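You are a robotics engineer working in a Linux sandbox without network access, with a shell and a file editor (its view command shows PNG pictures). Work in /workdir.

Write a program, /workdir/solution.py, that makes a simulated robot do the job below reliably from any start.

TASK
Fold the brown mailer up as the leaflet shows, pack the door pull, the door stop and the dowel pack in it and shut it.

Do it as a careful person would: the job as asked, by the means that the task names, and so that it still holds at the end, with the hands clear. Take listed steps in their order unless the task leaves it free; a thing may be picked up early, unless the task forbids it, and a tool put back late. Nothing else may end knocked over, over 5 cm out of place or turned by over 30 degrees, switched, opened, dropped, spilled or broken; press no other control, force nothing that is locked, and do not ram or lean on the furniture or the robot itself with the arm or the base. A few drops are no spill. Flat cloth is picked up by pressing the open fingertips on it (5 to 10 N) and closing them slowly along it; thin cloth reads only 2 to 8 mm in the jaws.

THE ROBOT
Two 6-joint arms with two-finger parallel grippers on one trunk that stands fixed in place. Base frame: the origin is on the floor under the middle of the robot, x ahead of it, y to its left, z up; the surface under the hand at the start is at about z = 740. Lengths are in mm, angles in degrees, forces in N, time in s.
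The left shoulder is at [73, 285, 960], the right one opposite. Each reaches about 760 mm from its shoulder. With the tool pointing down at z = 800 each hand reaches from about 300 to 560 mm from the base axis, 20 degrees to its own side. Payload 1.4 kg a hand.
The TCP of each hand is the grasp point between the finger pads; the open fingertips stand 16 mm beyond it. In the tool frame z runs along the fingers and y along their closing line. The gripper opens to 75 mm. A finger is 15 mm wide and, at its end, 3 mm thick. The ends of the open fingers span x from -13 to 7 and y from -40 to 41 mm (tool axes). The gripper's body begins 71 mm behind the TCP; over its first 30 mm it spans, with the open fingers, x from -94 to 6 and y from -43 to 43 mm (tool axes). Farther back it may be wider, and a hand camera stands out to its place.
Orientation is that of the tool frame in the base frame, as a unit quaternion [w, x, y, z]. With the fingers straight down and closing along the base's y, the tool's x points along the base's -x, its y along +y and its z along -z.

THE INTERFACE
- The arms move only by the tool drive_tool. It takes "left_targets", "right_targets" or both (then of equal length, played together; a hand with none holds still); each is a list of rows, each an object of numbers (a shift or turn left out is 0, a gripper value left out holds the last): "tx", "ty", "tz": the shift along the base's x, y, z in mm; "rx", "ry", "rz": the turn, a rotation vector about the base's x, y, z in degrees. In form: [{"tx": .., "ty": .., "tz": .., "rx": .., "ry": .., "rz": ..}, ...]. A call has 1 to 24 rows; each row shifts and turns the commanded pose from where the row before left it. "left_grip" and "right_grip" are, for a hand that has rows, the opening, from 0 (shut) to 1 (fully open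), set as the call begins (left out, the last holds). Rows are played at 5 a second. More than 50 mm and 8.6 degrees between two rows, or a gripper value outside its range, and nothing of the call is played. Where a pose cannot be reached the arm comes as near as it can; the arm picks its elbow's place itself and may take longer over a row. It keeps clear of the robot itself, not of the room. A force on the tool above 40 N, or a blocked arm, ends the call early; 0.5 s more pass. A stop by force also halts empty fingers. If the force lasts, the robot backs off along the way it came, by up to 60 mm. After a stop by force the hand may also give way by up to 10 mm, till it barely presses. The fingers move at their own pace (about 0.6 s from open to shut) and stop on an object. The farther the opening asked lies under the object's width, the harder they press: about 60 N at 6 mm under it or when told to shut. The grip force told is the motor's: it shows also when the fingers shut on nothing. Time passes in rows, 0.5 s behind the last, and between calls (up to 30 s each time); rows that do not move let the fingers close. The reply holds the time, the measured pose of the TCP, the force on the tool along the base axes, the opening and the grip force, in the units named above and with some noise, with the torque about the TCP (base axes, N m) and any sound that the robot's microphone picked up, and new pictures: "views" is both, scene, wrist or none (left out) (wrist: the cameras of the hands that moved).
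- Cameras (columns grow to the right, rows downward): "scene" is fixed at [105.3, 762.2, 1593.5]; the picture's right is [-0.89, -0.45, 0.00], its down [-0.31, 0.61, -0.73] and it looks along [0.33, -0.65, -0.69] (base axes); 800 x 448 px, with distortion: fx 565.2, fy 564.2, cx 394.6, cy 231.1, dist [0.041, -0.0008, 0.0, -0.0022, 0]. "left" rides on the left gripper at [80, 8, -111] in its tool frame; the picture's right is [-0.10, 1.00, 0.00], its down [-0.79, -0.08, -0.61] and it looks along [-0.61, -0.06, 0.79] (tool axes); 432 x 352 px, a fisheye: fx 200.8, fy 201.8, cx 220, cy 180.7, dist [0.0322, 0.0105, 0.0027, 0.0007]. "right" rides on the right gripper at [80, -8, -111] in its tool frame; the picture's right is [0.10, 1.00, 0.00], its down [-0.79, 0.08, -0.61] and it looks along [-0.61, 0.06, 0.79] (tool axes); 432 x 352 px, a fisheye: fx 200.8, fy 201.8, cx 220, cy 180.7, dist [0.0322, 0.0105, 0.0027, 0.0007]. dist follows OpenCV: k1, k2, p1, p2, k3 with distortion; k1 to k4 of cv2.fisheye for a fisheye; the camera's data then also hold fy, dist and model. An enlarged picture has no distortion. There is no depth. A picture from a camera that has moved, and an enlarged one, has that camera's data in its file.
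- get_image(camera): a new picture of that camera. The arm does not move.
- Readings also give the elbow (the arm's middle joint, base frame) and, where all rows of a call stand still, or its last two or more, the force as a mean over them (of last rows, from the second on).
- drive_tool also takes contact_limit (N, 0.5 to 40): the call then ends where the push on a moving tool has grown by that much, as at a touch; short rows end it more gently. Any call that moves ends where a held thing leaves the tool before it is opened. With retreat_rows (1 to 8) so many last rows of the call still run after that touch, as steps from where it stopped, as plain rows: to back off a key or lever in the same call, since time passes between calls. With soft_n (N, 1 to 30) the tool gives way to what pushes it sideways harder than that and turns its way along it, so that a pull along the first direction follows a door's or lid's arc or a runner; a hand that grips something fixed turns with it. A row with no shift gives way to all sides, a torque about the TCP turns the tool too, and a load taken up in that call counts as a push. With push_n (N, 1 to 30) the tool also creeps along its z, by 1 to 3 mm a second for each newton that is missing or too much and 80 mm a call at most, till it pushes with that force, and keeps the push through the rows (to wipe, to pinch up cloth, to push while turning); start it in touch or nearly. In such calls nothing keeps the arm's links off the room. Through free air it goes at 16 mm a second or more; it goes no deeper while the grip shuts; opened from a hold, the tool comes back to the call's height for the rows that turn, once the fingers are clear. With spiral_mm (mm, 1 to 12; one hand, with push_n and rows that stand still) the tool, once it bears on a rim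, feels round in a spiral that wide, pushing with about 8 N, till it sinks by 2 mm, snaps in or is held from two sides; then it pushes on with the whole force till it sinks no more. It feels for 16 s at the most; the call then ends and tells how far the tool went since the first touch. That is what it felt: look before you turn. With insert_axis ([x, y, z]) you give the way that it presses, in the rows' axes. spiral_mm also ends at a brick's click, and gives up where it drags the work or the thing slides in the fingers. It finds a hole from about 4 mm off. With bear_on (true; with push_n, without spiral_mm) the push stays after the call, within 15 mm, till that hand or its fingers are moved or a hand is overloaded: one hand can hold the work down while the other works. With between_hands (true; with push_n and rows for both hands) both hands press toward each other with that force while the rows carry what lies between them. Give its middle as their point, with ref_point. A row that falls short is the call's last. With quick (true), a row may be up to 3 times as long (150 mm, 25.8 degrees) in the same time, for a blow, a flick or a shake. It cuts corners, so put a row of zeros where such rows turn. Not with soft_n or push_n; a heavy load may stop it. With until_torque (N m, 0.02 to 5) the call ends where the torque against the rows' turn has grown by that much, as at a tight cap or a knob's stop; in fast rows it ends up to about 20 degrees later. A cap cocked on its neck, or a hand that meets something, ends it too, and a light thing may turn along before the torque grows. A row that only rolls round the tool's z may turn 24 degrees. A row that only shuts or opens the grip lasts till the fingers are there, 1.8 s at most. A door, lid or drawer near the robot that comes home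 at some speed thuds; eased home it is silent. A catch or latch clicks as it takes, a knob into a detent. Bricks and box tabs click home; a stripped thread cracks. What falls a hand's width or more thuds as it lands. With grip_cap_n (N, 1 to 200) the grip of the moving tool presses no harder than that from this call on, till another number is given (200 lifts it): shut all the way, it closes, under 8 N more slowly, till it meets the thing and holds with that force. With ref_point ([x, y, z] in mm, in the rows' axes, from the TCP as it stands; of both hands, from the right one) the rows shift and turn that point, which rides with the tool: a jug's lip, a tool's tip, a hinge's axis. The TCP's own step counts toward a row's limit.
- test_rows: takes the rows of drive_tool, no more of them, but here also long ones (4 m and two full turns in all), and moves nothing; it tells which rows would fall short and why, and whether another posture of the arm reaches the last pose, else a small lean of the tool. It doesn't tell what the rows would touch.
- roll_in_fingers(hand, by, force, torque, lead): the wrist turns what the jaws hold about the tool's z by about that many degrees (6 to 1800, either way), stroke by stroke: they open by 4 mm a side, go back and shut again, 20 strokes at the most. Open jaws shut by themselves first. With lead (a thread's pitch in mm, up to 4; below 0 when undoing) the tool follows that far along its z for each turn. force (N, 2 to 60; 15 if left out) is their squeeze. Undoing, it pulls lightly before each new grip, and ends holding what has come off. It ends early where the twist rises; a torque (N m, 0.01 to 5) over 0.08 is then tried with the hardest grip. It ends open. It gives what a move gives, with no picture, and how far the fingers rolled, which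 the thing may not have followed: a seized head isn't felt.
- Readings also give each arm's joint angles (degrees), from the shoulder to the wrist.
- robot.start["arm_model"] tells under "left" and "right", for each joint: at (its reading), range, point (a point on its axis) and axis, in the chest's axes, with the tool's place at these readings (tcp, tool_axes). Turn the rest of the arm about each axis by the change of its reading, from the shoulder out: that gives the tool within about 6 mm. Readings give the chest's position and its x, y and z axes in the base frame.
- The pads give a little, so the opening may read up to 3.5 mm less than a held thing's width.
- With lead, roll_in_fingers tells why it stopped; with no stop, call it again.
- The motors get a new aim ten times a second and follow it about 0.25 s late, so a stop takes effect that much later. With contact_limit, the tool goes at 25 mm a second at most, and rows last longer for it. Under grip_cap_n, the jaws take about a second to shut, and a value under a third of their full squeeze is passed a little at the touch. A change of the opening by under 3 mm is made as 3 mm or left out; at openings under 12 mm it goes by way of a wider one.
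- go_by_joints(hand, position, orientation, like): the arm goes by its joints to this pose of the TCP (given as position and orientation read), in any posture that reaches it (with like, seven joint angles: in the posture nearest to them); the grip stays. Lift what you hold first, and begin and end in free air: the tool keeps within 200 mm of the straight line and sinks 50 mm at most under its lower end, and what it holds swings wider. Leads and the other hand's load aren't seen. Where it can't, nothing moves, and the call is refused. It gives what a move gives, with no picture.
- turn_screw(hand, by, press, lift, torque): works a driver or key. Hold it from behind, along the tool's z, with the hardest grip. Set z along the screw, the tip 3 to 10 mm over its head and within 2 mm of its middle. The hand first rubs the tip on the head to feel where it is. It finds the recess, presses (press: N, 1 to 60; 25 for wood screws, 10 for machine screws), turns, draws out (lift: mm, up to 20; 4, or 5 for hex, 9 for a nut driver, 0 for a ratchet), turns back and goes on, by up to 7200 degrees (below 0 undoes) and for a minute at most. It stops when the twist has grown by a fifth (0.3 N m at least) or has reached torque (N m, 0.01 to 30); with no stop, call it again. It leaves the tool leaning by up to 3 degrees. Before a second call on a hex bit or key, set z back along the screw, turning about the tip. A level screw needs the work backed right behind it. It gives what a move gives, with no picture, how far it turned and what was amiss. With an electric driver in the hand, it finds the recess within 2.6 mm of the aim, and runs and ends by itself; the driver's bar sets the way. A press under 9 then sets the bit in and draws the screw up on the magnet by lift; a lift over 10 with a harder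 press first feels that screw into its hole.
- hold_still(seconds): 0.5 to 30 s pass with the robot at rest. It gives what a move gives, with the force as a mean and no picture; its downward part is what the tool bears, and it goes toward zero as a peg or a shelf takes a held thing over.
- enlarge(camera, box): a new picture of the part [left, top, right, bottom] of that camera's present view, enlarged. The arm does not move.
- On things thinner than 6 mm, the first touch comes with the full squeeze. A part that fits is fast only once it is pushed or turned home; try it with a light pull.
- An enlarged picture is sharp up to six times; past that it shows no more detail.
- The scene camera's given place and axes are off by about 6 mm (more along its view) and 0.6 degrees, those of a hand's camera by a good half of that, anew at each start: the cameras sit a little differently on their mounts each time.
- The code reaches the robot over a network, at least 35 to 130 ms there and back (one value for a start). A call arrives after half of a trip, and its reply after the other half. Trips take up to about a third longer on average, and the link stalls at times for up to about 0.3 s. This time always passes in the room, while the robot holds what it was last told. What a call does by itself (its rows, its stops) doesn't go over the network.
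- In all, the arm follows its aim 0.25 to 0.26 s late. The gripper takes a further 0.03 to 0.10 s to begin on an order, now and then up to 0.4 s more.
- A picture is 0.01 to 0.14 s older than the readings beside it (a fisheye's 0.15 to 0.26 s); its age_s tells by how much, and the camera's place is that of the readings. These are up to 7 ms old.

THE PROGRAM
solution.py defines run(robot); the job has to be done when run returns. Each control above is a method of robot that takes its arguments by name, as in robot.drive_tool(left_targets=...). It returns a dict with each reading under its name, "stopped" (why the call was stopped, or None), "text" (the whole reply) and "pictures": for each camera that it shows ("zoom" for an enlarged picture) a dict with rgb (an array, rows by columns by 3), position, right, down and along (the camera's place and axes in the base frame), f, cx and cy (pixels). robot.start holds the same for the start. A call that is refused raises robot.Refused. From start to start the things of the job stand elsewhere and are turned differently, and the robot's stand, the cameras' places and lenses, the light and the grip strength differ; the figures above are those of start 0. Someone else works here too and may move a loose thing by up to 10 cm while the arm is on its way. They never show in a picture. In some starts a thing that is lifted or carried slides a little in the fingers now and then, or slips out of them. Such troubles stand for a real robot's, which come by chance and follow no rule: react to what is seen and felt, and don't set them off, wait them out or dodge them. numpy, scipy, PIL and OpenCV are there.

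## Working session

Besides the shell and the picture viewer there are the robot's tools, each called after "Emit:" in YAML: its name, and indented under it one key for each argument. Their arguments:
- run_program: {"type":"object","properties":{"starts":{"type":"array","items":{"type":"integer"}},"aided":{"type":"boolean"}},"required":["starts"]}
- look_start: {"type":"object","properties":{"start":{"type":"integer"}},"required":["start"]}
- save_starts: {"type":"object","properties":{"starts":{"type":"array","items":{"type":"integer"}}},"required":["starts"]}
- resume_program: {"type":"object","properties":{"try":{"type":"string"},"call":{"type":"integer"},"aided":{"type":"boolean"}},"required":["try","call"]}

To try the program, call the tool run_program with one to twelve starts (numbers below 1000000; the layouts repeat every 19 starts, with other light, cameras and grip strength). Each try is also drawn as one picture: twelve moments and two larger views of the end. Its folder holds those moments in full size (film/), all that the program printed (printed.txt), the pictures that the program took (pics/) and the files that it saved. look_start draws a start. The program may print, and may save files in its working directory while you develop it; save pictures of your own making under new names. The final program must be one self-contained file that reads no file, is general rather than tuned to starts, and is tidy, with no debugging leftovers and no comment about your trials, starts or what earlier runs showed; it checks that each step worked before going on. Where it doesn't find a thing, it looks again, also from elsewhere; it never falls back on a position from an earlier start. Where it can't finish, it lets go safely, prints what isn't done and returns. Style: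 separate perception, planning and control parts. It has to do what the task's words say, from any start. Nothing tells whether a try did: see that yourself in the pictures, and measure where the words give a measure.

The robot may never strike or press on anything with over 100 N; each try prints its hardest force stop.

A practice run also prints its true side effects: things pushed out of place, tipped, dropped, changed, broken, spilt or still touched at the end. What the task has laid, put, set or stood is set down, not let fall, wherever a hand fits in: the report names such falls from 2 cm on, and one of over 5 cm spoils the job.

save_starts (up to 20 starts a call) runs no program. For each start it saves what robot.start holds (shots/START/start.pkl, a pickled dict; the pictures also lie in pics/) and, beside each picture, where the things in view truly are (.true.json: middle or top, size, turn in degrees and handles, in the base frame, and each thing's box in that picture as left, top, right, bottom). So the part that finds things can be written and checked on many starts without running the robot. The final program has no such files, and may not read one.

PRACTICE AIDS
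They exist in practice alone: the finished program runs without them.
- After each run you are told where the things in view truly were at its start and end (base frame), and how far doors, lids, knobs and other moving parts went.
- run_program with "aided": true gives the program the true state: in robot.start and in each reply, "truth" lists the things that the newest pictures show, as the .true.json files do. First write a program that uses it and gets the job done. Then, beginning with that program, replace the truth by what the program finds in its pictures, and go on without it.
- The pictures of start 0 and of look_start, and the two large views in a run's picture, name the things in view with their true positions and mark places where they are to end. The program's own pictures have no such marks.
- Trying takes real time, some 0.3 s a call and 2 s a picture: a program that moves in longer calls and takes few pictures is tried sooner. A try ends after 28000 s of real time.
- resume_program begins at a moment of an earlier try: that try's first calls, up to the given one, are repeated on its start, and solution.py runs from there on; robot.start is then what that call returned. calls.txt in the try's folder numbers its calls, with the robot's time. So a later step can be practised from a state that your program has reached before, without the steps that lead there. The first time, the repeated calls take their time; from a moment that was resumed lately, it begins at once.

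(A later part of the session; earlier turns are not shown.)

```bash
cd /workdir && cat sight.py base.py steps.py devx.py tape.py b.sh dry.py
```

```text
from motion import *


class View:
    """A picture with the camera that took it."""

    def __init__(self, picture, place=None, rot=None, hidden=None):
        self.picture = picture
        self.rgb = picture['rgb']
        self.place = np.array(picture['position'], float) if place is None else place
        self.rot = np.column_stack([picture[k] for k in ('right', 'down', 'along')]) if rot is None else rot
        self.hidden = np.zeros(self.rgb.shape[:2], bool) if hidden is None else hidden

    def moved(self, change):
        """The same picture as seen by a camera shifted and turned a little."""
        return View(self.picture, self.place + change[:3], from_rotvec(change[3:]) @ self.rot, self.hidden)

    def project(self, points):
        """Pixels of points in the room; those that the lens cannot see land far outside the picture."""
        lens = self.picture
        x, y, z = np.moveaxis((points - self.place) @ self.rot, -1, 0)
        if lens.get('model') == 'fisheye':
            r = np.hypot(x, y) + 1e-9
            angle = np.arctan2(r, z)
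            gain = angle * np.polyval([*lens['dist'][::-1], 1], angle ** 2) / r
            a, b, seen = x * gain, y * gain, angle < 1.4
        else:
            a, b = x / np.maximum(z, 1), y / np.maximum(z, 1)
            r2 = a * a + b * b
            k1, k2, p1, p2, k3 = lens.get('dist', np.zeros(5))
            gain = np.polyval([k3, k2, k1, 1], r2)
            a, b = (a * gain + 2 * p1 * a * b + p2 * (r2 + 2 * a * a),
                    b * gain + 2 * p2 * a * b + p1 * (r2 + 2 * b * b))
            seen = (z > 1) & (r2 < 1.5)
        pixels = np.stack([lens['cx'] + lens['f'] * a, lens['cy'] + lens.get('fy', lens['f']) * b], -1)
        return np.where(seen[..., None], pixels, -1000.0)

    def shows(self, pixels):
        """Which pixels lie in the picture and are not covered."""
        return map_coordinates((~self.hidden).astype(np.uint8), [pixels[..., 1], pixels[..., 0]], order=0) > 0

    def sample(self, image, pixels):
        return map_coordinates(image, [pixels[..., 1], pixels[..., 0]], order=1)

    def yellowness(self):
        """High on card and pale wood, low on the table, the floor and the robot, in light and in shade."""
        r, g, b = np.log(gaussian_filter(self.rgb.astype(np.float32), (0.8, 0.8, 0)) + 12).transpose(2, 0, 1)
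        return g - b - 0.25 * (r - g)


def gripper_solids(gap):
    """Point sets in the tool frame whose hulls hold the fingers and the gripper's body."""
    profile = [(0, -6, 2.5), (20, -20, 6), (40, -38, 13), (55, -58, 18), (68, -90, 22), (74, -94, 24)]
    solids = [[(x, s * y, FINGERTIP - h) for h, back, thick in (lower, upper)
               for x in np.linspace(back, 6.5, 5) for y in (gap / 2, gap / 2 + thick)]
              for s in (1, -1) for lower, upper in zip(profile, profile[1:])]
    wide = max(48, gap / 2 + 24)
    for half, ends in ((wide, (-57, -74)), (45, (-60, -100))):
        solids.append([(x, y, z) for x in (-94, -40, 6.5) for y in np.linspace(-half, half, 7) for z in ends])
    solids.append([(-44 + 32 * cos(a), 32 * sin(a), z) for a in range(0, 360, 30) for z in (-100, -150, -200)])
    return [np.array(solid, float) for solid in solids]


class HandCamera:
    """The camera on one hand, with what has been learnt about its mount."""

    def __init__(self, arm, start):
        self.arm = arm
        view = View(start['pictures'][arm.name])
        tcp, rot = arm.stated.pose(arm.reading)
        self.nominal = (view.place - tcp) @ rot, rot.T @ view.rot
        self.mount = np.zeros(6)

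    def pose(self, tcp, rot, mount):
        return tcp + rot @ (self.nominal[0] + mount[:3]), rot @ from_rotvec(mount[3:]) @ self.nominal[1]

    def view(self, picture):
        """The picture with the camera's true place; the joint readings follow from the place that it states."""
        arm, stated = self.arm, View(picture)
        rot = stated.rot @ self.nominal[1].T
        arm.reading = arm.stated.solve(stated.place - rot @ self.nominal[0], rot, arm.reading, steps=6)[0]
        tcp, rot = arm.chain.pose(arm.q)
        view = View(picture, *self.pose(tcp, rot, self.mount))
        hidden = np.zeros(view.hidden.shape, np.uint8)
        for solid in gripper_solids(self.arm.gap):
            pixels = view.project(tcp + solid @ rot.T)
            cv2.fillConvexPoly(hidden, cv2.convexHull(pixels[pixels[:, 0] > -999].astype(np.int32)), 1)
        rows, columns = np.indices(hidden.shape)
        hidden[np.hypot(columns - picture['cx'], rows - picture['cy']) > 1.12 * picture['f']] = 1
        view.hidden = cv2.dilate(hidden, np.ones((13, 13), np.uint8)) > 0
        return view


def table_grid(x_range, y_range, step, height=TABLE):
    x, y = np.meshgrid(np.arange(*x_range, step), np.arange(*y_range, step), indexing='ij')
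    return np.stack([x, y, np.full(x.shape, height)], -1).astype(float)


def flat_outline():
    """Points round the rim of the flat blank, with their outward normals."""
    points, normals = [], []
    for panel in PANELS.values():
        for a, b in zip(panel['outline'], np.roll(panel['outline'], -1, 0)):
            count = round(np.linalg.norm(b - a) / 6)
            for f in (np.arange(count) + 0.5) / max(count, 1):
                point, normal = a + f * (b - a), unit([b[1] - a[1], a[0] - b[0]])
                beyond = point + np.outer([1, 5], normal)
                if not any(inside(other['outline'], beyond).any() for other in PANELS.values()):
                    points.append([*point, CARD])
                    normals.append([*normal, 0])
    return np.array(points), np.array(normals)


FLAT_OUTLINE = flat_outline()


def search_blank(view, near=None):
    """Rough pose of the flat blank: the best match of its outline to the card colour on the table."""
    step, half = 8, 46
    grid = table_grid((200 - half * step, 620 + half * step), (-350 - half * step, 350 + half * step), step)
    pixels = view.project(grid)
    seen, colour = view.shows(pixels), view.sample(view.yellowness(), pixels)
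    low, high = np.percentile(colour[seen], [40, 96])
    card = (np.clip(2 * (colour - (low + high) / 2) / (high - low + 1e-3), -0.7, 0.7) * seen).astype(np.float32)
    best = None
    for yaw in range(-180, 180, 5) if near is None else near.yaw + np.arange(-16, 17, 4):
        shape = np.zeros((2 * half + 1, 2 * half + 1), np.uint8)
        for panel in PANELS.values():
            corners = panel['outline'] @ turn(UP, yaw)[:2, :2].T / step + half
            cv2.fillPoly(shape, [np.round(corners[:, ::-1]).astype(np.int32)], 1)
        template = 1.5 * shape - 0.5 * cv2.dilate(shape, np.ones((9, 9), np.uint8))
        score = cv2.matchTemplate(card, template.astype(np.float32), cv2.TM_CCORR)
        if near is not None:
            score[np.linalg.norm(grid[half:-half, half:-half] - near.origin, axis=-1) > 130] = -1e9
        i, j = np.unravel_index(score.argmax(), score.shape)
        if best is None or score[i, j] > best[0]:
            best = score[i, j], Mailer(*grid[i + half, j + half, :2], yaw)
    return best[1]


def register(view, blank, reaches=(22, 14, 8, 5, 3, 3)):
    """Correct a view's camera pose by the rim of the flat blank; also gives how many rim points fit."""
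    image = gaussian_filter(view.rgb.astype(np.float32) @ np.float32([0.3, 0.9, -0.6]), 0.7)
    points, outward = blank.point(FLAT_OUTLINE[0]), FLAT_OUTLINE[1] @ blank.rot.T
    fitting = 0
    for reach in reaches:
        pixels = view.project(points)
        along = view.project(points + np.cross(UP, outward)) - pixels
        normal = along[:, ::-1] * [1, -1] / (np.linalg.norm(along, axis=1)[:, None] + 1e-9)
        normal *= np.sign(((view.project(points + outward) - pixels) * normal).sum(1))[:, None]
        offsets = np.arange(-reach - 1.5, reach + 1.6, 0.5)
        across = pixels[:, None] + offsets[:, None] * normal[:, None]
        profile, seen = view.sample(image, across), view.shows(across)
        found, strength = peaks((profile[:, :-2] - profile[:, 2:]) * seen[:, :-2] * seen[:, 2:])
        good = (strength > 4) & view.shows(pixels)
        if good.sum() < 40:
            return view, 0
        target = pixels + (offsets[1] + 0.5 * found)[:, None] * normal
        for _ in range(4):
            def misfit(change):
                return ((view.moved(change).project(points[good]) - target[good]) * normal[good]).sum(1)
            change, residual = robust_step(misfit, np.array([20, 20, 20, 6, 6, 6.0]))
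            view = view.moved(change)
        fitting = int((np.abs(residual) < 0.8).sum())
    return view, fitting


def sight_blank(view, blank):
    """The view with its camera placed where it must be if the flat blank lies at this pose."""
    rough = search_blank(view, blank)
    view = View(view.picture, blank.point(rough.local(view.place)), blank.rot @ rough.rot.T @ view.rot, view.hidden)
    return register(view, blank)


def peaks(curves):
    """Place, to a fraction of a step, and height of the top of each row."""
    rows, top = np.arange(len(curves)), curves[:, 1:-1].argmax(1) + 1
    a, b, c = curves[rows, top - 1], curves[rows, top], curves[rows, top + 1]
    return top + np.clip(0.5 * (a - c) / np.minimum(a - 2 * b + c, -1e-6), -1, 1), b


def robust_step(misfit, spread):
    """One Gauss-Newton step that gives little weight to outliers; spread is how far each unknown may go."""
    residual = misfit(np.zeros(len(spread)))
    jac = np.stack([(misfit(0.01 * e) - residual) / 0.01 for e in np.eye(len(spread))], 1)
    scale = max(0.4, 1.5 * np.median(np.abs(residual)))
    weight = 1 / (1 + (residual / scale) ** 2) ** 2 / scale ** 2
    normal = jac.T @ (weight[:, None] * jac) + np.diag(1 / spread ** 2)
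    return -np.linalg.solve(normal, jac.T @ (weight * residual)), residual


def calibrate(sightings, blank):
    """Fit the joint offsets and camera mounts to views registered on the blank; gives the blank's pose and the misfit.

    A sighting is (hand camera, joint readings, registered view)."""
    cameras = list(dict.fromkeys(camera for camera, _, _ in sightings))
    prior = np.r_[0.01, 0.01, 0.01, np.tile(np.r_[[0.25] * 6, [1.4] * 3, [0.25] * 3, [1.4] * 3], len(cameras))]

    def unpack(x):
        return Mailer(blank.x + x[0], blank.y + x[1], blank.yaw + x[2]), dict(zip(cameras, x[3:].reshape(-1, 15)))

    def misfit(x):
        moved, unknowns = unpack(x)
        chains = {camera: camera.arm.stated.corrected(unknowns[camera]) for camera in cameras}
        errors = []
        for camera, q, view in sightings:
            place, rot = camera.pose(*chains[camera].pose(q), unknowns[camera][9:])
            errors += [moved.local(place) - blank.local(view.place),
                       4 * to_rotvec(moved.rot.T @ rot @ view.rot.T @ blank.rot)]
        return np.r_[np.concatenate(errors), prior * x]

    rough = least_squares(misfit, np.zeros(len(prior)), max_nfev=5)
    fit = least_squares(misfit, rough.x, loss='soft_l1', f_scale=2.5, max_nfev=8)
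    moved, unknowns = unpack(fit.x)
    for camera in cameras:
        camera.arm.chain, camera.mount = camera.arm.stated.corrected(unknowns[camera]), unknowns[camera][9:]
    return moved, np.sqrt(np.mean(fit.fun[:6 * len(sightings)] ** 2))
from sight import *


def viewpoints(arm, camera, target, count):
    """Varied hand poses from which the camera faces the target."""
    spread = np.random.default_rng(1)
    poses = []
    for _ in range(600):
        azimuth = heading(target - arm.chain.points[0])
        rot = from_rotvec([*spread.uniform(-32, 32, 2), 0]) @ leaning(azimuth, 8, spread.uniform(-95, 95))
        gaze = rot @ unit([-0.35, 0, 1])
        place = target + [*spread.uniform(-40, 40, 2), 0] - gaze * spread.uniform(240, 380)
        place = place - rot @ (camera.nominal[0] - arm.point)
        if not (290 < place[0] < 490 and -70 < place[1] * arm.side < 300 and place[2] > TABLE + 100):
            continue
        q, miss = arm.posture(place, rot)
        if miss < 0.5 and np.abs(q[:, None] - arm.chain.range).min() > 8:
            poses.append((q[5], place, rot))
        if len(poses) == count:
            break
    return [pose[1:] for pose in sorted(poses, key=lambda pose: pose[0])]


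class Bench(Rig):
    """The robot with its cameras, and what it knows of the mailer."""

    def __init__(self, robot):
        super().__init__(robot)
        self.cameras = {arm: HandCamera(arm, robot.start) for arm in self.arms}
        self.box = None

    def obstacles(self):
        return np.zeros((1, 3)) if self.box is None else self.box.cloud()

    def shoot(self, arm):
        self.reply = self.robot.get_image(camera=arm.name)
        return self.cameras[arm].view(self.reply['pictures'][arm.name])

    def rest(self, *arms):
        for arm in arms:
            arm.use()
            self.travel(arm, *rest_pose(arm))
        self.go()

    def calibrate(self):
        found = []
        for arm in self.arms:
            view = self.cameras[arm].view(self.robot.start['pictures'][arm.name])
            blank = search_blank(view)
            found.append((register(view, blank)[1], blank))
        blank = max(found, key=lambda item: item[0])[1]
        self.rest(*self.arms)
        sightings = []
        for arm in self.arms:
            camera, lags = self.cameras[arm], []
            target = 0.5 * blank.point([0, 50, 0]) + 0.5 * np.array([400, 90 * arm.side, TABLE])
            for pose in viewpoints(arm, camera, target, 10):
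                self.travel(arm, *pose)
                self.go(still=2)
                view, fitting = sight_blank(self.shoot(arm), blank)
                lags.append(arm.wanted - arm.q)
                if fitting > 100:
                    sightings.append((camera, arm.q, view))
            arm.bias = arm.bias + 0.7 * np.mean(lags, 0)
            self.rest(arm)
        self.box, misfit = calibrate(sightings, blank)
        say('calibrated', len(sightings), round(misfit, 2), [self.box.x, self.box.y, self.box.yaw], *[np.r_[a.stated.at - a.chain.at, self.cameras[a].mount] for a in self.arms])

    def find_flat(self, arm):
        view = self.shoot(arm)
        seen, fitting = sight_blank(view, self.box)
        rot = view.rot @ seen.rot.T
        place = view.place + rot @ (self.box.origin - seen.place)
        self.box = Mailer(place[0], place[1], heading(rot @ self.box.rot[:, 0]), self.box.folds)
        say('flat', fitting, place, self.box.yaw)

    def drag(self, arm, handle, goal, closing):
        """Slide the mailer to a goal with both open fingertips pressed on a spot of it."""
        box = self.box
        spin = wrap(goal.yaw - box.yaw)
        start = box.point(handle)
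        rot = leaning(closing - spin / 2)
        arm.use()
        arm.open(JAW)
        self.travel(arm, start + 70 * UP, rot)
        self.go()
        arm.line(start + 10 * UP, speed=70)
        arm.line(start, speed=20)
        arm.line(force=-12 * UP, rows=3)
        self.go()
        self.show(arm)
        count = 1 + int(max(abs(spin) / 4, np.linalg.norm(goal.origin - box.origin) / 12))
        for f in np.arange(1, count + 1) / count:
            place = start + f * (goal.point(handle) - start)
            arm.line(place, turn(UP, f * spin) @ rot, force=-12 * UP + 6.5 * unit(goal.point(handle) - start + 1e-3))
        self.go()
        self.show(arm)
        arm.line(force=NO_FORCE, rows=3)
        arm.line(goal.point(handle) + 150 * UP)
        self.go(still=1)
        self.box = goal
from base import *
U, V = np.array([1.0, 0, 0]), np.array([0, 1.0, 0])


def hand(azimuth, dip, roll=0):
    return leaning(azimuth, 90 - dip, roll)


def blend(keys, at):
    """Tool axes between keys of (parameter, tool axes)."""
    rotations = Rotation.from_matrix([key[1] for key in keys])
    return Slerp([key[0] for key in keys], rotations)(np.clip(at, keys[0][0], keys[-1][0])).as_matrix()


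class Folder(Bench):
    def pinch(self, arm, spot, outward, camera, peak, skew=0, shut=0.86):
        box = self.box

        def tool(a):
            return box.rot @ axes((outward * sin(a) - UP * cos(a)) * cos(skew) - camera * sin(skew), camera)
        place = box.point(spot)
        arm.use()
        arm.open(JAW)
        self.travel(arm, place + box.rot @ outward * JAW / 2 + 70 * UP, tool(-5))
        self.go()
        arm.use(-box.rot @ outward, JAW)
        arm.line(place + 12 * UP, speed=70)
        self.settle(arm)
        self.show(arm, 'over')
        arm.line(place, speed=20)
        arm.line(force=-22 * UP, rows=4)
        self.go(still=1)
        self.show(arm, 'pressed')
        arm.open(shut * JAW)
        self.go(still=5, grip_cap_n=14)
        self.show(arm, 'closed')
        arm.use(-box.rot @ outward)
        arm.line(place, tool(peak), spin=20)
        self.go(still=1)
        self.show(arm, 'tilted')
        self.look(arm.name)
        arm.open(JAW)
        self.go(still=2)
        arm.line(force=NO_FORCE, rows=3)
        arm.line(place + 30 * UP)
        arm.line(place + 110 * UP, tool(10), spin=45)
        self.go(still=1)

    def hold(self, arm, spot, rot, gap=0, force=18, height=50):
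        place = self.box.point(spot)
        arm.use()
        arm.open(gap)
        self.travel(arm, place + height * UP, self.box.rot @ rot)
        arm.line(place + 12 * UP, speed=70)
        arm.line(place, speed=20)
        arm.line(force=-force * UP, rows=4)
        self.go()

    def let_go(self, arm, height=130):
        arm.line(force=NO_FORCE, rows=3)
        arm.line(arm.planned()[0] + height * UP)
        self.go()

    def sweep(self, arm, name, path, hands, start, end, pressing=True, holder=None):
        """Queue a push that turns a panel."""
        for angle in np.linspace(start, end, 1 + int(abs(end - start) / (5 if pressing else 8)))[1:]:
            place, rot, force = self.pushing(name, path, hands, angle)
            arm.line(place, rot, force * (1 if pressing else 0.3))
            while holder and len(holder.queue) < len(arm.queue):
                holder.brace(-arm.force, place)

    def pushing(self, name, path, hands, angle):
        """Path rows are (angle, u, v, offset, force, give of the parent panel)."""
        path = np.array(path, float)
        u, v, off, force, give = (np.interp(angle, path[:, 0], column) for column in path.T[1:])
        parent = PANELS[name]['parent']
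        place, panel = self.box.folded({name: angle, parent: self.box.folds.get(parent, 0) + give}).on(name, u, v, off)
        return place, self.box.rot @ blend(hands, angle), force * panel[:, 2]
from base import *
np.set_printoptions(precision=1,suppress=True,linewidth=200)
def say(*a):
    with open('dbg.txt','a') as f: print(*[round(float(x),1) if isinstance(x,float) else np.array(x) if isinstance(x,list) and x and isinstance(x[0],float) else x for x in a],file=f)
def pname(n): return n.replace('brown mailer ','').replace(' wall top',' top').replace(' wall','').replace('lid wing','wing').replace('tuck flap','tuck')
def short(n): return n.replace('left ','L').replace('right ','R').replace('front ear','fe').replace('back ear','be')
class DevMix:
    def note(s,r):
        if 'left_position' in r: Rig.note(s,r)
        for l in r['text'].split('\n'):
            if 'sound' in l or 'click' in l or 'heard' in l: say('   SOUND',l)
        return r
    def n(s): return s.robot.__dict__.get('n',0)
    def show(s,a,tag=''):
        p,R=a.pose();p0,R0=a.planned();say(f'[{s.n()}]',tag,a.name[0],'tip',s.box.local(p),'err',(p-p0)@s.box.rot,to_rotvec(R@R0.T)@s.box.rot,'F',a.load@s.box.rot,'gap',a.gap)
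    def tie(s):
        t=[t for t in s.robot.start['truth'] if t['name']=='brown mailer'][0];s.T0=Mailer(*t['centre'][:2],t['yaw']),s.box
    def cal(s,p): return s.T0[1].point(s.T0[0].local(p))
    def truth(s,r,tag='',take=True):
        T=r.get('truth',[]);box=s.box;F={pname(t['name']):t['now'] for t in T if 'now' in t};txt=''
        for t in T:
            if t['name']=='brown mailer':
                p=s.cal(t['centre']);box=Mailer(p[0],p[1],t['yaw']+s.T0[1].yaw-s.T0[0].yaw,box.folds);txt=f"{p[0]:.0f} {p[1]:.0f} z{t['centre'][2]:.0f} yaw {box.yaw:.1f} tilt {t['tilt']}"
        say(f'[{s.n()}]',tag,'TRUTH',txt,' '.join(f"{short(k)}={v:.0f}" for k,v in sorted(F.items()) if abs(v)>.7))
        if take: s.box=box.folded(F)
    def expect(s,**k):s.box=s.box.folded(k)
    def look(s,c='scene',tag='',box=None,take=True):
        r=s.note(s.robot.get_image(camera=c) if box is None else s.robot.enlarge(camera=c,box=box));s.truth(r,tag,take);return r
class Dev(DevMix,Folder):pass
import pickle as _pk
class Tape:
    "development only: records replies; replays the first calls of an earlier try before going live"
    def __init__(s,robot):
        s.r=robot;s.Refused=robot.Refused;s.old=[];s.n=0;s.f=open('tape.pkl','wb');s.start=robot.start
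        if RESUME:
            f=open(f'/workdir/runs/{RESUME[0]}/tape.pkl','rb');s.start=_pk.load(f);s.old=[_pk.load(f) for _ in range(RESUME[1])]
        _pk.dump(s.start,s.f)
    def __getattr__(s,name):
        def call(**k):
            if s.n<len(s.old):
                n0,k0,r=s.old[s.n]
                if n0!=name: raise RuntimeError(f'tape differs at {s.n+1}: {n0} vs {name}')
            else:
                try:r=dict(getattr(s.r,name)(**k))
                except s.Refused as e:r=str(e)
            s.n+=1;_pk.dump((name,k,r),s.f);s.f.flush()
            if s.n==len(s.old): open('dbg.txt','w').write(f'--- live after call {s.n}\n')
            if isinstance(r,str):raise s.Refused(r)
            return r
        return call
_run=run
def run(robot): _run(Tape(robot))
python3 build.py core.py motion.py sight.py base.py steps.py devx.py "$@"
"dry run of solution.py: after the tape, a robot that is always where it is wanted"
import sys,os,pickle,traceback,numpy as np
os.chdir('/workdir/tmp');open('dbg.txt','w').close()
g={};exec(compile(open('/workdir/solution.py').read(),'/workdir/solution.py','exec'),g)
class Fake:
    class Refused(Exception):pass
    start=pickle.load(open('/workdir/shots/13/start.pkl','rb'));gap={}
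    def __getattr__(s,n):
        def f(**k):
            for h in('left','right'):
                if h+'_grip' in k:s.gap[h]=75*k[h+'_grip']
            return {'stopped':None,'text':'','fake':True,'left_position':0,'pictures':s.start['pictures']}
        return f
old=g['Arm'].read
def read(a,r):
    if not r.get('fake'):return old(a,r)
    a.reading=a.wanted+a.PLAY*a.sense;a.gap=Fake.gap.get(a.name,a.gap)
g['Arm'].read=read;g['DRY']=True
try:g['run'](Fake())
except Exception:print(''.join(traceback.format_exc().splitlines(True)[-9:])[:1200])
os.system('grep -E "IK miss|TRAVEL|NOTE" dbg.txt | cut -c1-170 | head -12')
```

```bash
cd /workdir && cat y1.py y2.py y3.py y4.py y5.py
```

```text
BACK=[(17,65,272,24,.5,0),(42,65,272,13,1,0),(63,65,189,9,1.2,0),(85,65,150,8,2,0),(110,60,118,7,2.5,0),(142,55,116,4,4,0),(160,55,116,4,4,0)]
BACKH=[(a,axes(f,c)) for a,f,c in[(17,(-.9,-.1,-.42),(0,-1,.1)),(45,(-.9,-.25,-.3),(0,-.7,.7)),(70,(-.8,-.45,-.35),(0,-.9,.45)),(110,(-.5,-.5,-.7),(0,-1,-.1)),(160,(-.2,-.1,-1),(0,-1,0))]]
FRONT=[(22,-45,-122,12,0,0),(70,-45,-120,6,2,0),(142,-45,-117,3,4,0)]
FRONTH=[(24,axes(slope(68,44),U)),(70,axes(slope(64,48),U)),(145,axes(slope(55,56),(1,-.6,0)))]
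def dwell(H,s=8):H.note(H.robot.hold_still(seconds=s))
def part1(robot):
    H=Dev(robot);L,R=H.arms
    H.calibrate();H.tie();H.look('scene',take=False)
    H.pinch(R,np.array([50,-64,3]),-V,U,60);H.look('right')
    H.pinch(R,np.array([118,62.5,3]),V,U,60,shut=.72);H.look("right",take=False)
    H.box=b=H.box.folded({'back':18,'front':50})
    R.use();R.open(0);p,r,f=H.pushing('back',BACK,BACKH,17);H.travel(R,p+120*UP+b.rot@U*70,r);H.go(grip_cap_n=200)
    H.hold(L,(-8,-32,3),hand(108,45,100),height=130,force=14);H.show(L);H.look('right');b=H.box
    p,r,f=H.pushing('back',BACK,BACKH,17);R.line(p+b.rot@U*70);R.line(p,speed=60)
    for a,c in((17,92),(92,127)):H.sweep(R,'back',BACK,BACKH,a,c);H.go(still=1);H.show(R,c);H.look('right',take=False)
    L.line(force=NO_FORCE,rows=3);p,r=L.planned();L.line(p+b.rot@[10,-45,55],speed=80);H.go();H.box=b.folded({'back':128,'front':30});p,r,f=H.pushing('front',FRONT,FRONTH,22);H.travel(L,p+b.rot@[-40,-110,50],r);H.go();H.show(R);H.look('left',take=False)
    for a,F in((135,3),(143,7),(150,14),(158,22)):
        p,r,f=H.pushing('back',BACK,BACKH,a);R.line(p,r,F*unit(unit(f)-2*UP),rows=3)
    H.go(still=1);H.show(R);H.look('left',take=False);dwell(H,7);H.show(R);H.look('left',take=False)
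    R.line(*H.pushing('back',BACK,BACKH,140),rows=4)
    H.sweep(R,'back',BACK[-3:],BACKH,140,70,False);R.line(R.planned()[0]+b.rot@[120,40,60],force=NO_FORCE);H.go();H.expect(back=90);H.look('right');H.look('left')
    p,r,f=H.pushing('front',FRONT,FRONTH,22);H.travel(L,p+H.box.rot@[-15,-35,0],r);H.go()
    R.use();R.open(0);H.travel(R,H.box.point((55,-5,70)),H.box.rot@hand(165,76,-15));R.line(H.box.point((38,26,15)),speed=70);R.line(H.box.point((38,26,3)),speed=20);R.line(force=-15*UP,rows=4);H.go();H.show(R);H.look('right')
    p,r,f=H.pushing('front',FRONT,FRONTH,22);L.line(p,speed=50)
    H.sweep(L,'front',FRONT,FRONTH,22,149);H.go(still=1);H.show(L)
    dwell(H,7);H.look('left',take=False)
    H.sweep(L,'front',FRONT,FRONTH,149,70,False);L.line(L.planned()[0]+H.box.rot@[-20,-30,70],force=NO_FORCE);H.go();H.expect(front=83);H.look('left');R.line(force=NO_FORCE,rows=3);R.line(H.box.point((45,10,40)));R.line(H.box.point((70,-25,105)));H.go();H.look('right')
    return H
EAR=lambda s,m:[(a,m*u,s*v,o,f,g) for a,u,v,o,f,g in[(-45,150,102,6,0,0),(0,150,102,6,0,0),(50,148,104,6,.8,3),(90,141,108,6,1.2,2),(145,154,92,3,2,0)]]
FEH=[(-30,hand(135,52,-10)),(60,hand(162,41,0)),(143,hand(175,43,35))]
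BEH=[(-30,hand(200,30,36)),(60,hand(145,41,50)),(143,hand(115,50,30))]
def mirror(arm,rot):
    return np.diag([-arm.side,1,1])@rot@np.diag([1,-arm.side,1])
def at(H,arm,u,v,z):return H.box.point((-arm.side*u,v,z))
def way(H,arm,d):return H.box.rot@(np.array(d,float)*[-arm.side,1,1])
def wall_pose(b,arm,u=55,lean=25,depth=25):
    s=arm.side;p,fr=b.on('front',-s*u,-137+depth);z=fr[:,1]*cos(lean)+s*fr[:,0]*sin(lean)
    return p,axes(z,-s*fr[:,0])
def grasp_wall(H,arm,angle=None):
    p,r=wall_pose(H.box,arm);arm.use();arm.open(40);H.travel(arm,p-55*r[:,2],r);arm.line(p,speed=60);H.go(still=1)
    arm.open(0);H.go(still=5,grip_cap_n=30);H.show(arm)
    if angle:
        H.box=H.box.folded({'front':angle});arm.line(*wall_pose(H.box,arm),rows=3)
def release_wall(H,arm):
    arm.line(force=NO_FORCE,rows=2);H.go();arm.open(40);H.go(still=2);p,r=arm.planned();arm.line(p-60*r[:,2]);H.go()
def carry(H,arm,goal):
    box=H.box;spin=wrap(goal.yaw-box.yaw);count=1+int(max(abs(spin)/2.5,np.linalg.norm(goal.origin-box.origin)/8))
    for f in (1-cos(np.linspace(0,180,count+3)[1:]))/2:
        H.box=Mailer(*(box.origin+f*(goal.origin-box.origin))[:2],box.yaw+f*spin,box.folds);arm.line(*wall_pose(H.box,arm),force=NO_FORCE)
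    H.settle(arm);arm.line(force=-4*UP,rows=2);H.go();H.show(arm)
def spot(arm,x,y,yaw):return Mailer(x,-arm.side*y,-90-arm.side*(yaw+90))
def pinch(H,arm,edge,outward,camera,peak,skew=0,shut=.86,slack=7):
    box=H.box;tool=lambda a:box.rot@axes((outward*sin(a)-UP*cos(a))*cos(skew)-camera*sin(skew),camera);out=box.rot@outward
    edge=box.point([*edge,0]);arm.use();arm.open(JAW);H.travel(arm,edge-out*30+70*UP,tool(-9));H.go()
    arm.use(out,JAW);arm.line(edge+slack*out+10*UP,speed=70);H.settle(arm);H.show(arm,'over')
    arm.line(edge+slack*out-UP,speed=20);arm.line(force=-3*UP,rows=2);H.go(still=1);H.show(arm,'landed')
    arm.line(edge-3*out-UP,force=-3*UP-3*out,speed=15);H.go(still=1);H.show(arm,'slid')
    edge=edge+out*((arm.pose()[0]-edge)@out);place=edge-JAW*out+3*UP
    arm.use(-out,JAW);arm.line(place-2*UP,tool(-5),NO_FORCE,rows=3);arm.line(force=-19*UP,rows=4);H.go(still=1);H.show(arm,'pressed')
    arm.open(shut*JAW);H.go(still=5,grip_cap_n=14);H.show(arm,'closed');arm.use(-out);arm.line(place-2*UP,tool(peak),spin=20);H.go(still=15);H.show(arm,'tilted');H.look(arm.name,take=False)
    arm.open(JAW);H.go(still=2);arm.line(force=NO_FORCE,rows=3);arm.line(place+30*UP);arm.line(place+110*UP,tool(10),spin=45);H.go(still=1)
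def ear(H,arm,wall,peak=140):
    name=f'{arm.name} {wall} ear';P=EAR(1 if wall=='back' else -1,-arm.side);K=[(a,mirror(arm,r)) for a,r in(BEH if wall=='back' else FEH)];a0=min(H.box.folds.get(name,0),0)-20
    arm.use();arm.open(0);p,r,f=H.pushing(name,P,K,a0);H.travel(arm,p-35*r[:,2],r);arm.line(p,speed=60);H.go(grip_cap_n=200)
    for a,b in((a0,90),(90,peak)):H.sweep(arm,name,P,K,a,b);H.go(still=1);H.show(arm,b);H.look(arm.name,take=False)
    dwell(H,6)
    H.sweep(arm,name,[P[2],P[-1]],K,peak,70,False);arm.line(arm.planned()[0]+way(H,arm,[50,0,60]),force=NO_FORCE);H.go();H.expect(**{name:85});H.look(arm.name)
def part2(robot):
    H=part1(robot);L,R=H.arms
    H.rest(R);grasp_wall(H,L);carry(H,L,Mailer(420,0,-90));release_wall(H,L);H.look('left')
    for a in(L,R):
        pinch(H,a,(-a.side*259.7,0),-a.side*U,-V,53,skew=25);H.expect(**{a.name+' inner':25});H.look(a.name)
        if a is L:H.rest(L)
    for a in(L,R):
        o=H.other(a);grasp_wall(H,o,87);carry(H,o,spot(a,440,20,-88));H.look(a.name)
        ear(H,a,'front');carry(H,o,spot(a,425,0,-106));H.look(a.name);ear(H,a,'back');carry(H,o,spot(a,425,0,-90));H.look(a.name)
        if a is L:release_wall(H,R);H.travel(R,at(H,R,250,-40,130),H.box.rot@hand(170,60,45));H.go();H.look('right')
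    return H
def run(robot):part2(robot)
def upright(H,arm):
    name=arm.name+' back ear';b=H.box;w0,e0=b.folds['back'],b.folds[name]
    def pose(f):
        p,fr=b.folded({'back':w0+f*(88-w0),name:e0+min(1,2*f)*(88-e0)}).on(name,-arm.side*148,64+44);n=fr[:,2];dip=np.interp(w0+f*(88-w0),[57,91],[66,48])
        d=b.rot@slope(90,dip);d=unit(d-n*(d@n));x=np.cross(n,d)
        return p,axes(d,x*np.sign(x@b.rot@(-V*sin(dip)-UP*cos(dip)))),(b.rot@V*-1-5*UP)*min(1,2*f)
    arm.use();arm.open(28);p,r,_=pose(0);H.travel(arm,p-50*r[:,2],r);arm.line(p,speed=60);H.go(still=1)
    arm.open(0);H.go(still=5,grip_cap_n=10)
    for f in np.linspace(0,1,8)[1:]:arm.line(*pose(f))
    H.go(still=2);H.show(arm);H.look(arm.name,take=False);arm.line(force=NO_FORCE,rows=3);H.go();arm.open(28);H.go(still=2);p,r=arm.planned();arm.line(p-60*r[:,2]);H.go();H.expect(back=85);H.look(arm.name)
def rtool(b,arm,dip,skew=20):return b.rot@mirror(arm,axes((-U*cos(dip)-UP*sin(dip))*cos(skew)+V*sin(skew),-V))
def roll(H,R,v=-15):
    b=H.box;R.use();R.open(0);H.travel(R,at(H,R,285,v,30),rtool(b,R,30));H.go(grip_cap_n=200)
    for u,z,dip,gap,look in[(238,7,30,None,0),(205,55,30,None,0),(191,79,30,55,0),(149,102,30,None,0),(135,106,30,44,0),(122,104,30,None,0),(104,103,35,None,1),(90,95,50,None,0),(80,84,70,None,0),(76,66,85,None,0),(78,50,90,None,1)]:
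        if gap is not None:
            H.go();R.open(gap);H.go(still=3);R.use(way(H,R,UP-U),gap)
        R.line(at(H,R,u,v,z),rtool(b,R,dip),speed=50,spin=25)
        if look:H.go(still=2);H.show(R);H.look(R.name,take=False)
    for gap,z in((30,40),(9,30)):
        R.use(way(H,R,U),gap);R.open(gap*(gap>10));R.line(at(H,R,111,v,z),rows=3);H.go(still=5,grip_cap_n=200);H.show(R);H.look(R.name,take=False)
    o=H.other(R);release_wall(H,o);H.rest(o)
    R.open(0);H.go(still=2,grip_cap_n=10)
    for t in np.linspace(0,35,8)[1:]:
        p0,r0=R.planned();R.use(way(H,R,-U),50*sin(t)+9*cos(t)-3*sin(t));R.line(at(H,R,100,v,30),rtool(b,R,90+t),-6*UP,spin=25,speed=200)
    H.go(still=2);H.show(R);H.look(R.name,take=False)
    for F in(14,22,30):
        R.line(force=-F*UP,rows=3);H.go(still=3);H.show(R);H.look(R.name,take=False)
    R.line(force=NO_FORCE,rows=4);H.go()
    R.open(55);H.go(still=4);H.show(R);H.look(R.name,take=False)
def part3(robot):
    H=part2(robot);L,R=H.arms
    if H.box.folds['back']<85:upright(H,R)
    roll(H,R)
    return H
def run(robot):part3(robot)
BEH=[(-30,hand(207,28,89)),(55,hand(182,35,100)),(143,hand(138,35,101))]
EARS={'back':[(-45,152,84,6,0,0),(-10,151,84,6,0,0),(40,151,84,6,.9,0),(90,150,84,6,1.2,0),(145,153,84,3,1.8,0)],'front':[(-45,151,-100,6,0,0),(-10,151,-100,6,0,0),(40,151,-100,6,.9,0),(90,150,-100,6,1.2,0),(145,154,-94,3,1.8,0)]}
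def ear(H,arm,wall,peak=142):
    o=H.other(arm);name=f'{arm.name} {wall} ear';P=np.array(EARS[wall])*[1,-arm.side,1,1,1,1];K=[(a,mirror(arm,r)) for a,r in(BEH if wall=='back' else FEH)];a0=min(H.box.folds.get(name,0),0)-14
    arm.use();arm.open(0);p,r,f=H.pushing(name,P,K,a0);H.travel(arm,p-35*r[:,2],r);arm.line(p,speed=60);o.line(force=-9*UP,rows=3);o.brace();H.go(grip_cap_n=200)
    for a,b in((a0,45),(45,90),(90,peak)):H.sweep(arm,name,P,K,a,b,holder=o);H.go(still=1);H.show(arm,b);H.look(arm.name,take=False)
    dwell(H,6)
    H.sweep(arm,name,[P[2],P[-1]],K,peak,70,False,o);arm.line(arm.planned()[0]+way(H,arm,[50,0,60]),force=NO_FORCE);o.brace();H.go();H.expect(**{name:85});H.look(arm.name)
def tipped(H,arm,angle):
    p,r=wall_pose(H.box,arm);edge=H.box.point((-arm.side*108,0,0));R=turn(H.box.rot@V,-arm.side*angle)
    return edge+R@(p-edge),R@r
def roll2(H,R,v=-15):
    o=H.other(R);b=H.box;R.use();R.open(0);H.travel(R,at(H,R,290,v,25),rtool(b,R,30));H.go(grip_cap_n=200)
    o.line(*tipped(H,o,5),2*UP,rows=5);R.line(at(H,R,280,v,8),speed=40);H.go(still=2);H.show(o);H.look(R.name,take=False)
    R.line(at(H,R,238,v,7),speed=50);H.go();H.show(R);H.look(R.name,take=False)
    o.line(*tipped(H,o,0),NO_FORCE,rows=5);o.line(force=-9*UP,rows=2);o.brace()
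    for u,z,dip,gap,look in[(205,55,30,None,1),(191,79,30,55,0),(149,102,30,None,0),(135,106,30,44,0),(122,104,30,None,0),(104,103,35,None,1)]:
        if gap is not None:
            H.go();R.open(gap);H.go(still=3);R.use(way(H,R,UP-U),gap)
        R.line(at(H,R,u,v,z),rtool(b,R,dip),speed=50,spin=25)
        if look:H.go(still=2);H.show(R);H.look(R.name,take=False)
    for u,z,dip,fu,fz,look in[(90,95,50,-1,-1,0),(80,84,70,0,-2,0),(74,66,85,.5,-2.5,1),(72,48,95,1.5,-2,0),(76,30,102,2,-1.5,1),(84,16,107,2.5,-1,1)]:
        R.line(at(H,R,u,v,z),rtool(b,R,dip),way(H,R,(fu,0,fz)),speed=50,spin=25)
        if look:H.go(still=2);H.show(R);H.look(R.name,take=False)
    def st(tag):H.show(R,tag);H.look(R.name,take=False)
    R.use(way(H,R,-U),27);R.open(0);R.line(at(H,R,100,v,17),force=-2*UP,rows=4);H.go(still=6,grip_cap_n=10);st('cap10')
    R.open(0);H.go(still=6,grip_cap_n=20);st('cap20')
    R.open(0);H.go(still=6,grip_cap_n=4);st('cap4')
    R.line(force=-8*UP,rows=3);H.go(still=4);st('down')
    R.line(force=NO_FORCE,rows=3);R.open(44);H.go(still=4);st('open')
def run(robot):
    H=part1(robot);L,R=H.arms
    H.rest(R);grasp_wall(H,L);carry(H,L,Mailer(420,0,-90))
    a,o=R,L;H.expect(front=85);carry(H,o,spot(a,425,0,-106));H.look(a.name)
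    ear(H,a,'back');carry(H,o,spot(a,440,20,-88));H.look(a.name);ear(H,a,'front')
    if H.box.folds['back']<85:upright(H,R)
    roll2(H,R)
    press(H,R)
    return H
def press(H,R,v=-5):
    b=H.box;R.use();R.line(at(H,R,105,v-25,105),rtool(b,R,85),speed=80);H.go();o=H.other(R);release_wall(H,o);H.rest(o);R.open(0)
    rot=b.rot@mirror(R,axes(slope(90,70),U));H.travel(R,at(H,R,103,v,100),rot);H.settle(R);H.show(R);H.look(R.name,take=False)
    R.line(at(H,R,103,v,76),speed=20);H.go()
    for F in(5,10,18,26,32):
        R.line(force=-F*UP,rows=3);H.go(still=4);H.show(R,F);H.look(R.name,take=False)
    R.line(force=NO_FORCE,rows=4);R.line(at(H,R,103,v,130));H.go(still=2);H.look(R.name,take=False)
def roll3(H,R,v=-15):
    o=H.other(R);b=H.box;R.use();R.open(0);H.travel(R,at(H,R,290,v,25),rtool(b,R,30));H.go()
    def st(tag):H.show(R,tag);H.look(R.name,take=False)
    o.line(*tipped(H,o,5),2*UP,rows=5);R.line(at(H,R,280,v,8),speed=40);H.go(still=2);st('tipped')
    R.line(at(H,R,238,v,7),speed=50);H.go()
    o.line(*tipped(H,o,0),NO_FORCE,rows=5);o.line(force=-9*UP,rows=2);o.brace()
    for u,z,dip,gap,fu,fz,look in[(205,55,30,None,0,0,0),(191,79,30,55,0,0,0),(149,102,30,None,-.5,.5,0),(135,106,30,44,-.6,.3,0),(122,104,30,None,-.8,0,0),(104,103,35,None,-1,0,1),(90,95,50,None,-1,-1,0),(80,84,70,None,0,-2,0),(74,66,85,None,.5,-2.5,0),(72,48,95,None,1.5,-2,0),(76,30,102,None,2,-1.5,0),(84,16,107,None,2.5,-1,1)]:
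        if gap is not None:
            H.go();R.open(gap);H.go(still=3);R.use(way(H,R,UP-U),gap)
        R.line(at(H,R,u,v,z),rtool(b,R,dip),way(H,R,(fu,0,fz)),speed=50,spin=25)
        if look:H.go(still=2);st(u)
    R.use(way(H,R,-U),24);R.open(0);R.line(at(H,R,100,v,17),force=-2*UP,rows=4);H.go(still=7,grip_cap_n=20);st('cap20')
    R.line(force=-10*UP,rows=3);H.go(still=3);st('down')
    R.open(0);H.go(still=5,grip_cap_n=4);st('cap4')
    R.line(force=NO_FORCE,rows=3);R.open(44);H.go(still=3);st('open')
    R.use();R.line(at(H,R,105,v-15,105),rtool(b,R,85),speed=80);H.go();release_wall(H,o);H.rest(o);R.open(0);H.look(R.name)
    rot=b.rot@mirror(R,axes(slope(90,70),U));H.travel(R,at(H,R,104,-5,95),rot);H.settle(R)
    R.line(at(H,R,104,-5,76),speed=20);R.line(force=-17*UP,rows=5);H.go(still=3);st('pressed')
    R.line(force=NO_FORCE,rows=3);R.line(at(H,R,104,-15,130));H.go(still=1);H.look(R.name)
_r4=run
def part5(robot):
    H=_r4(robot);L,R=H.arms
    H.look('right');a,o=L,R
    grasp_wall(H,o);carry(H,o,spot(a,425,0,-106));H.look(o.name)
    ear(H,a,'back');carry(H,o,spot(a,440,20,-88));H.look(a.name);ear(H,a,'front')
    roll3(H,L)
    return H
def run(robot):part5(robot)
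```

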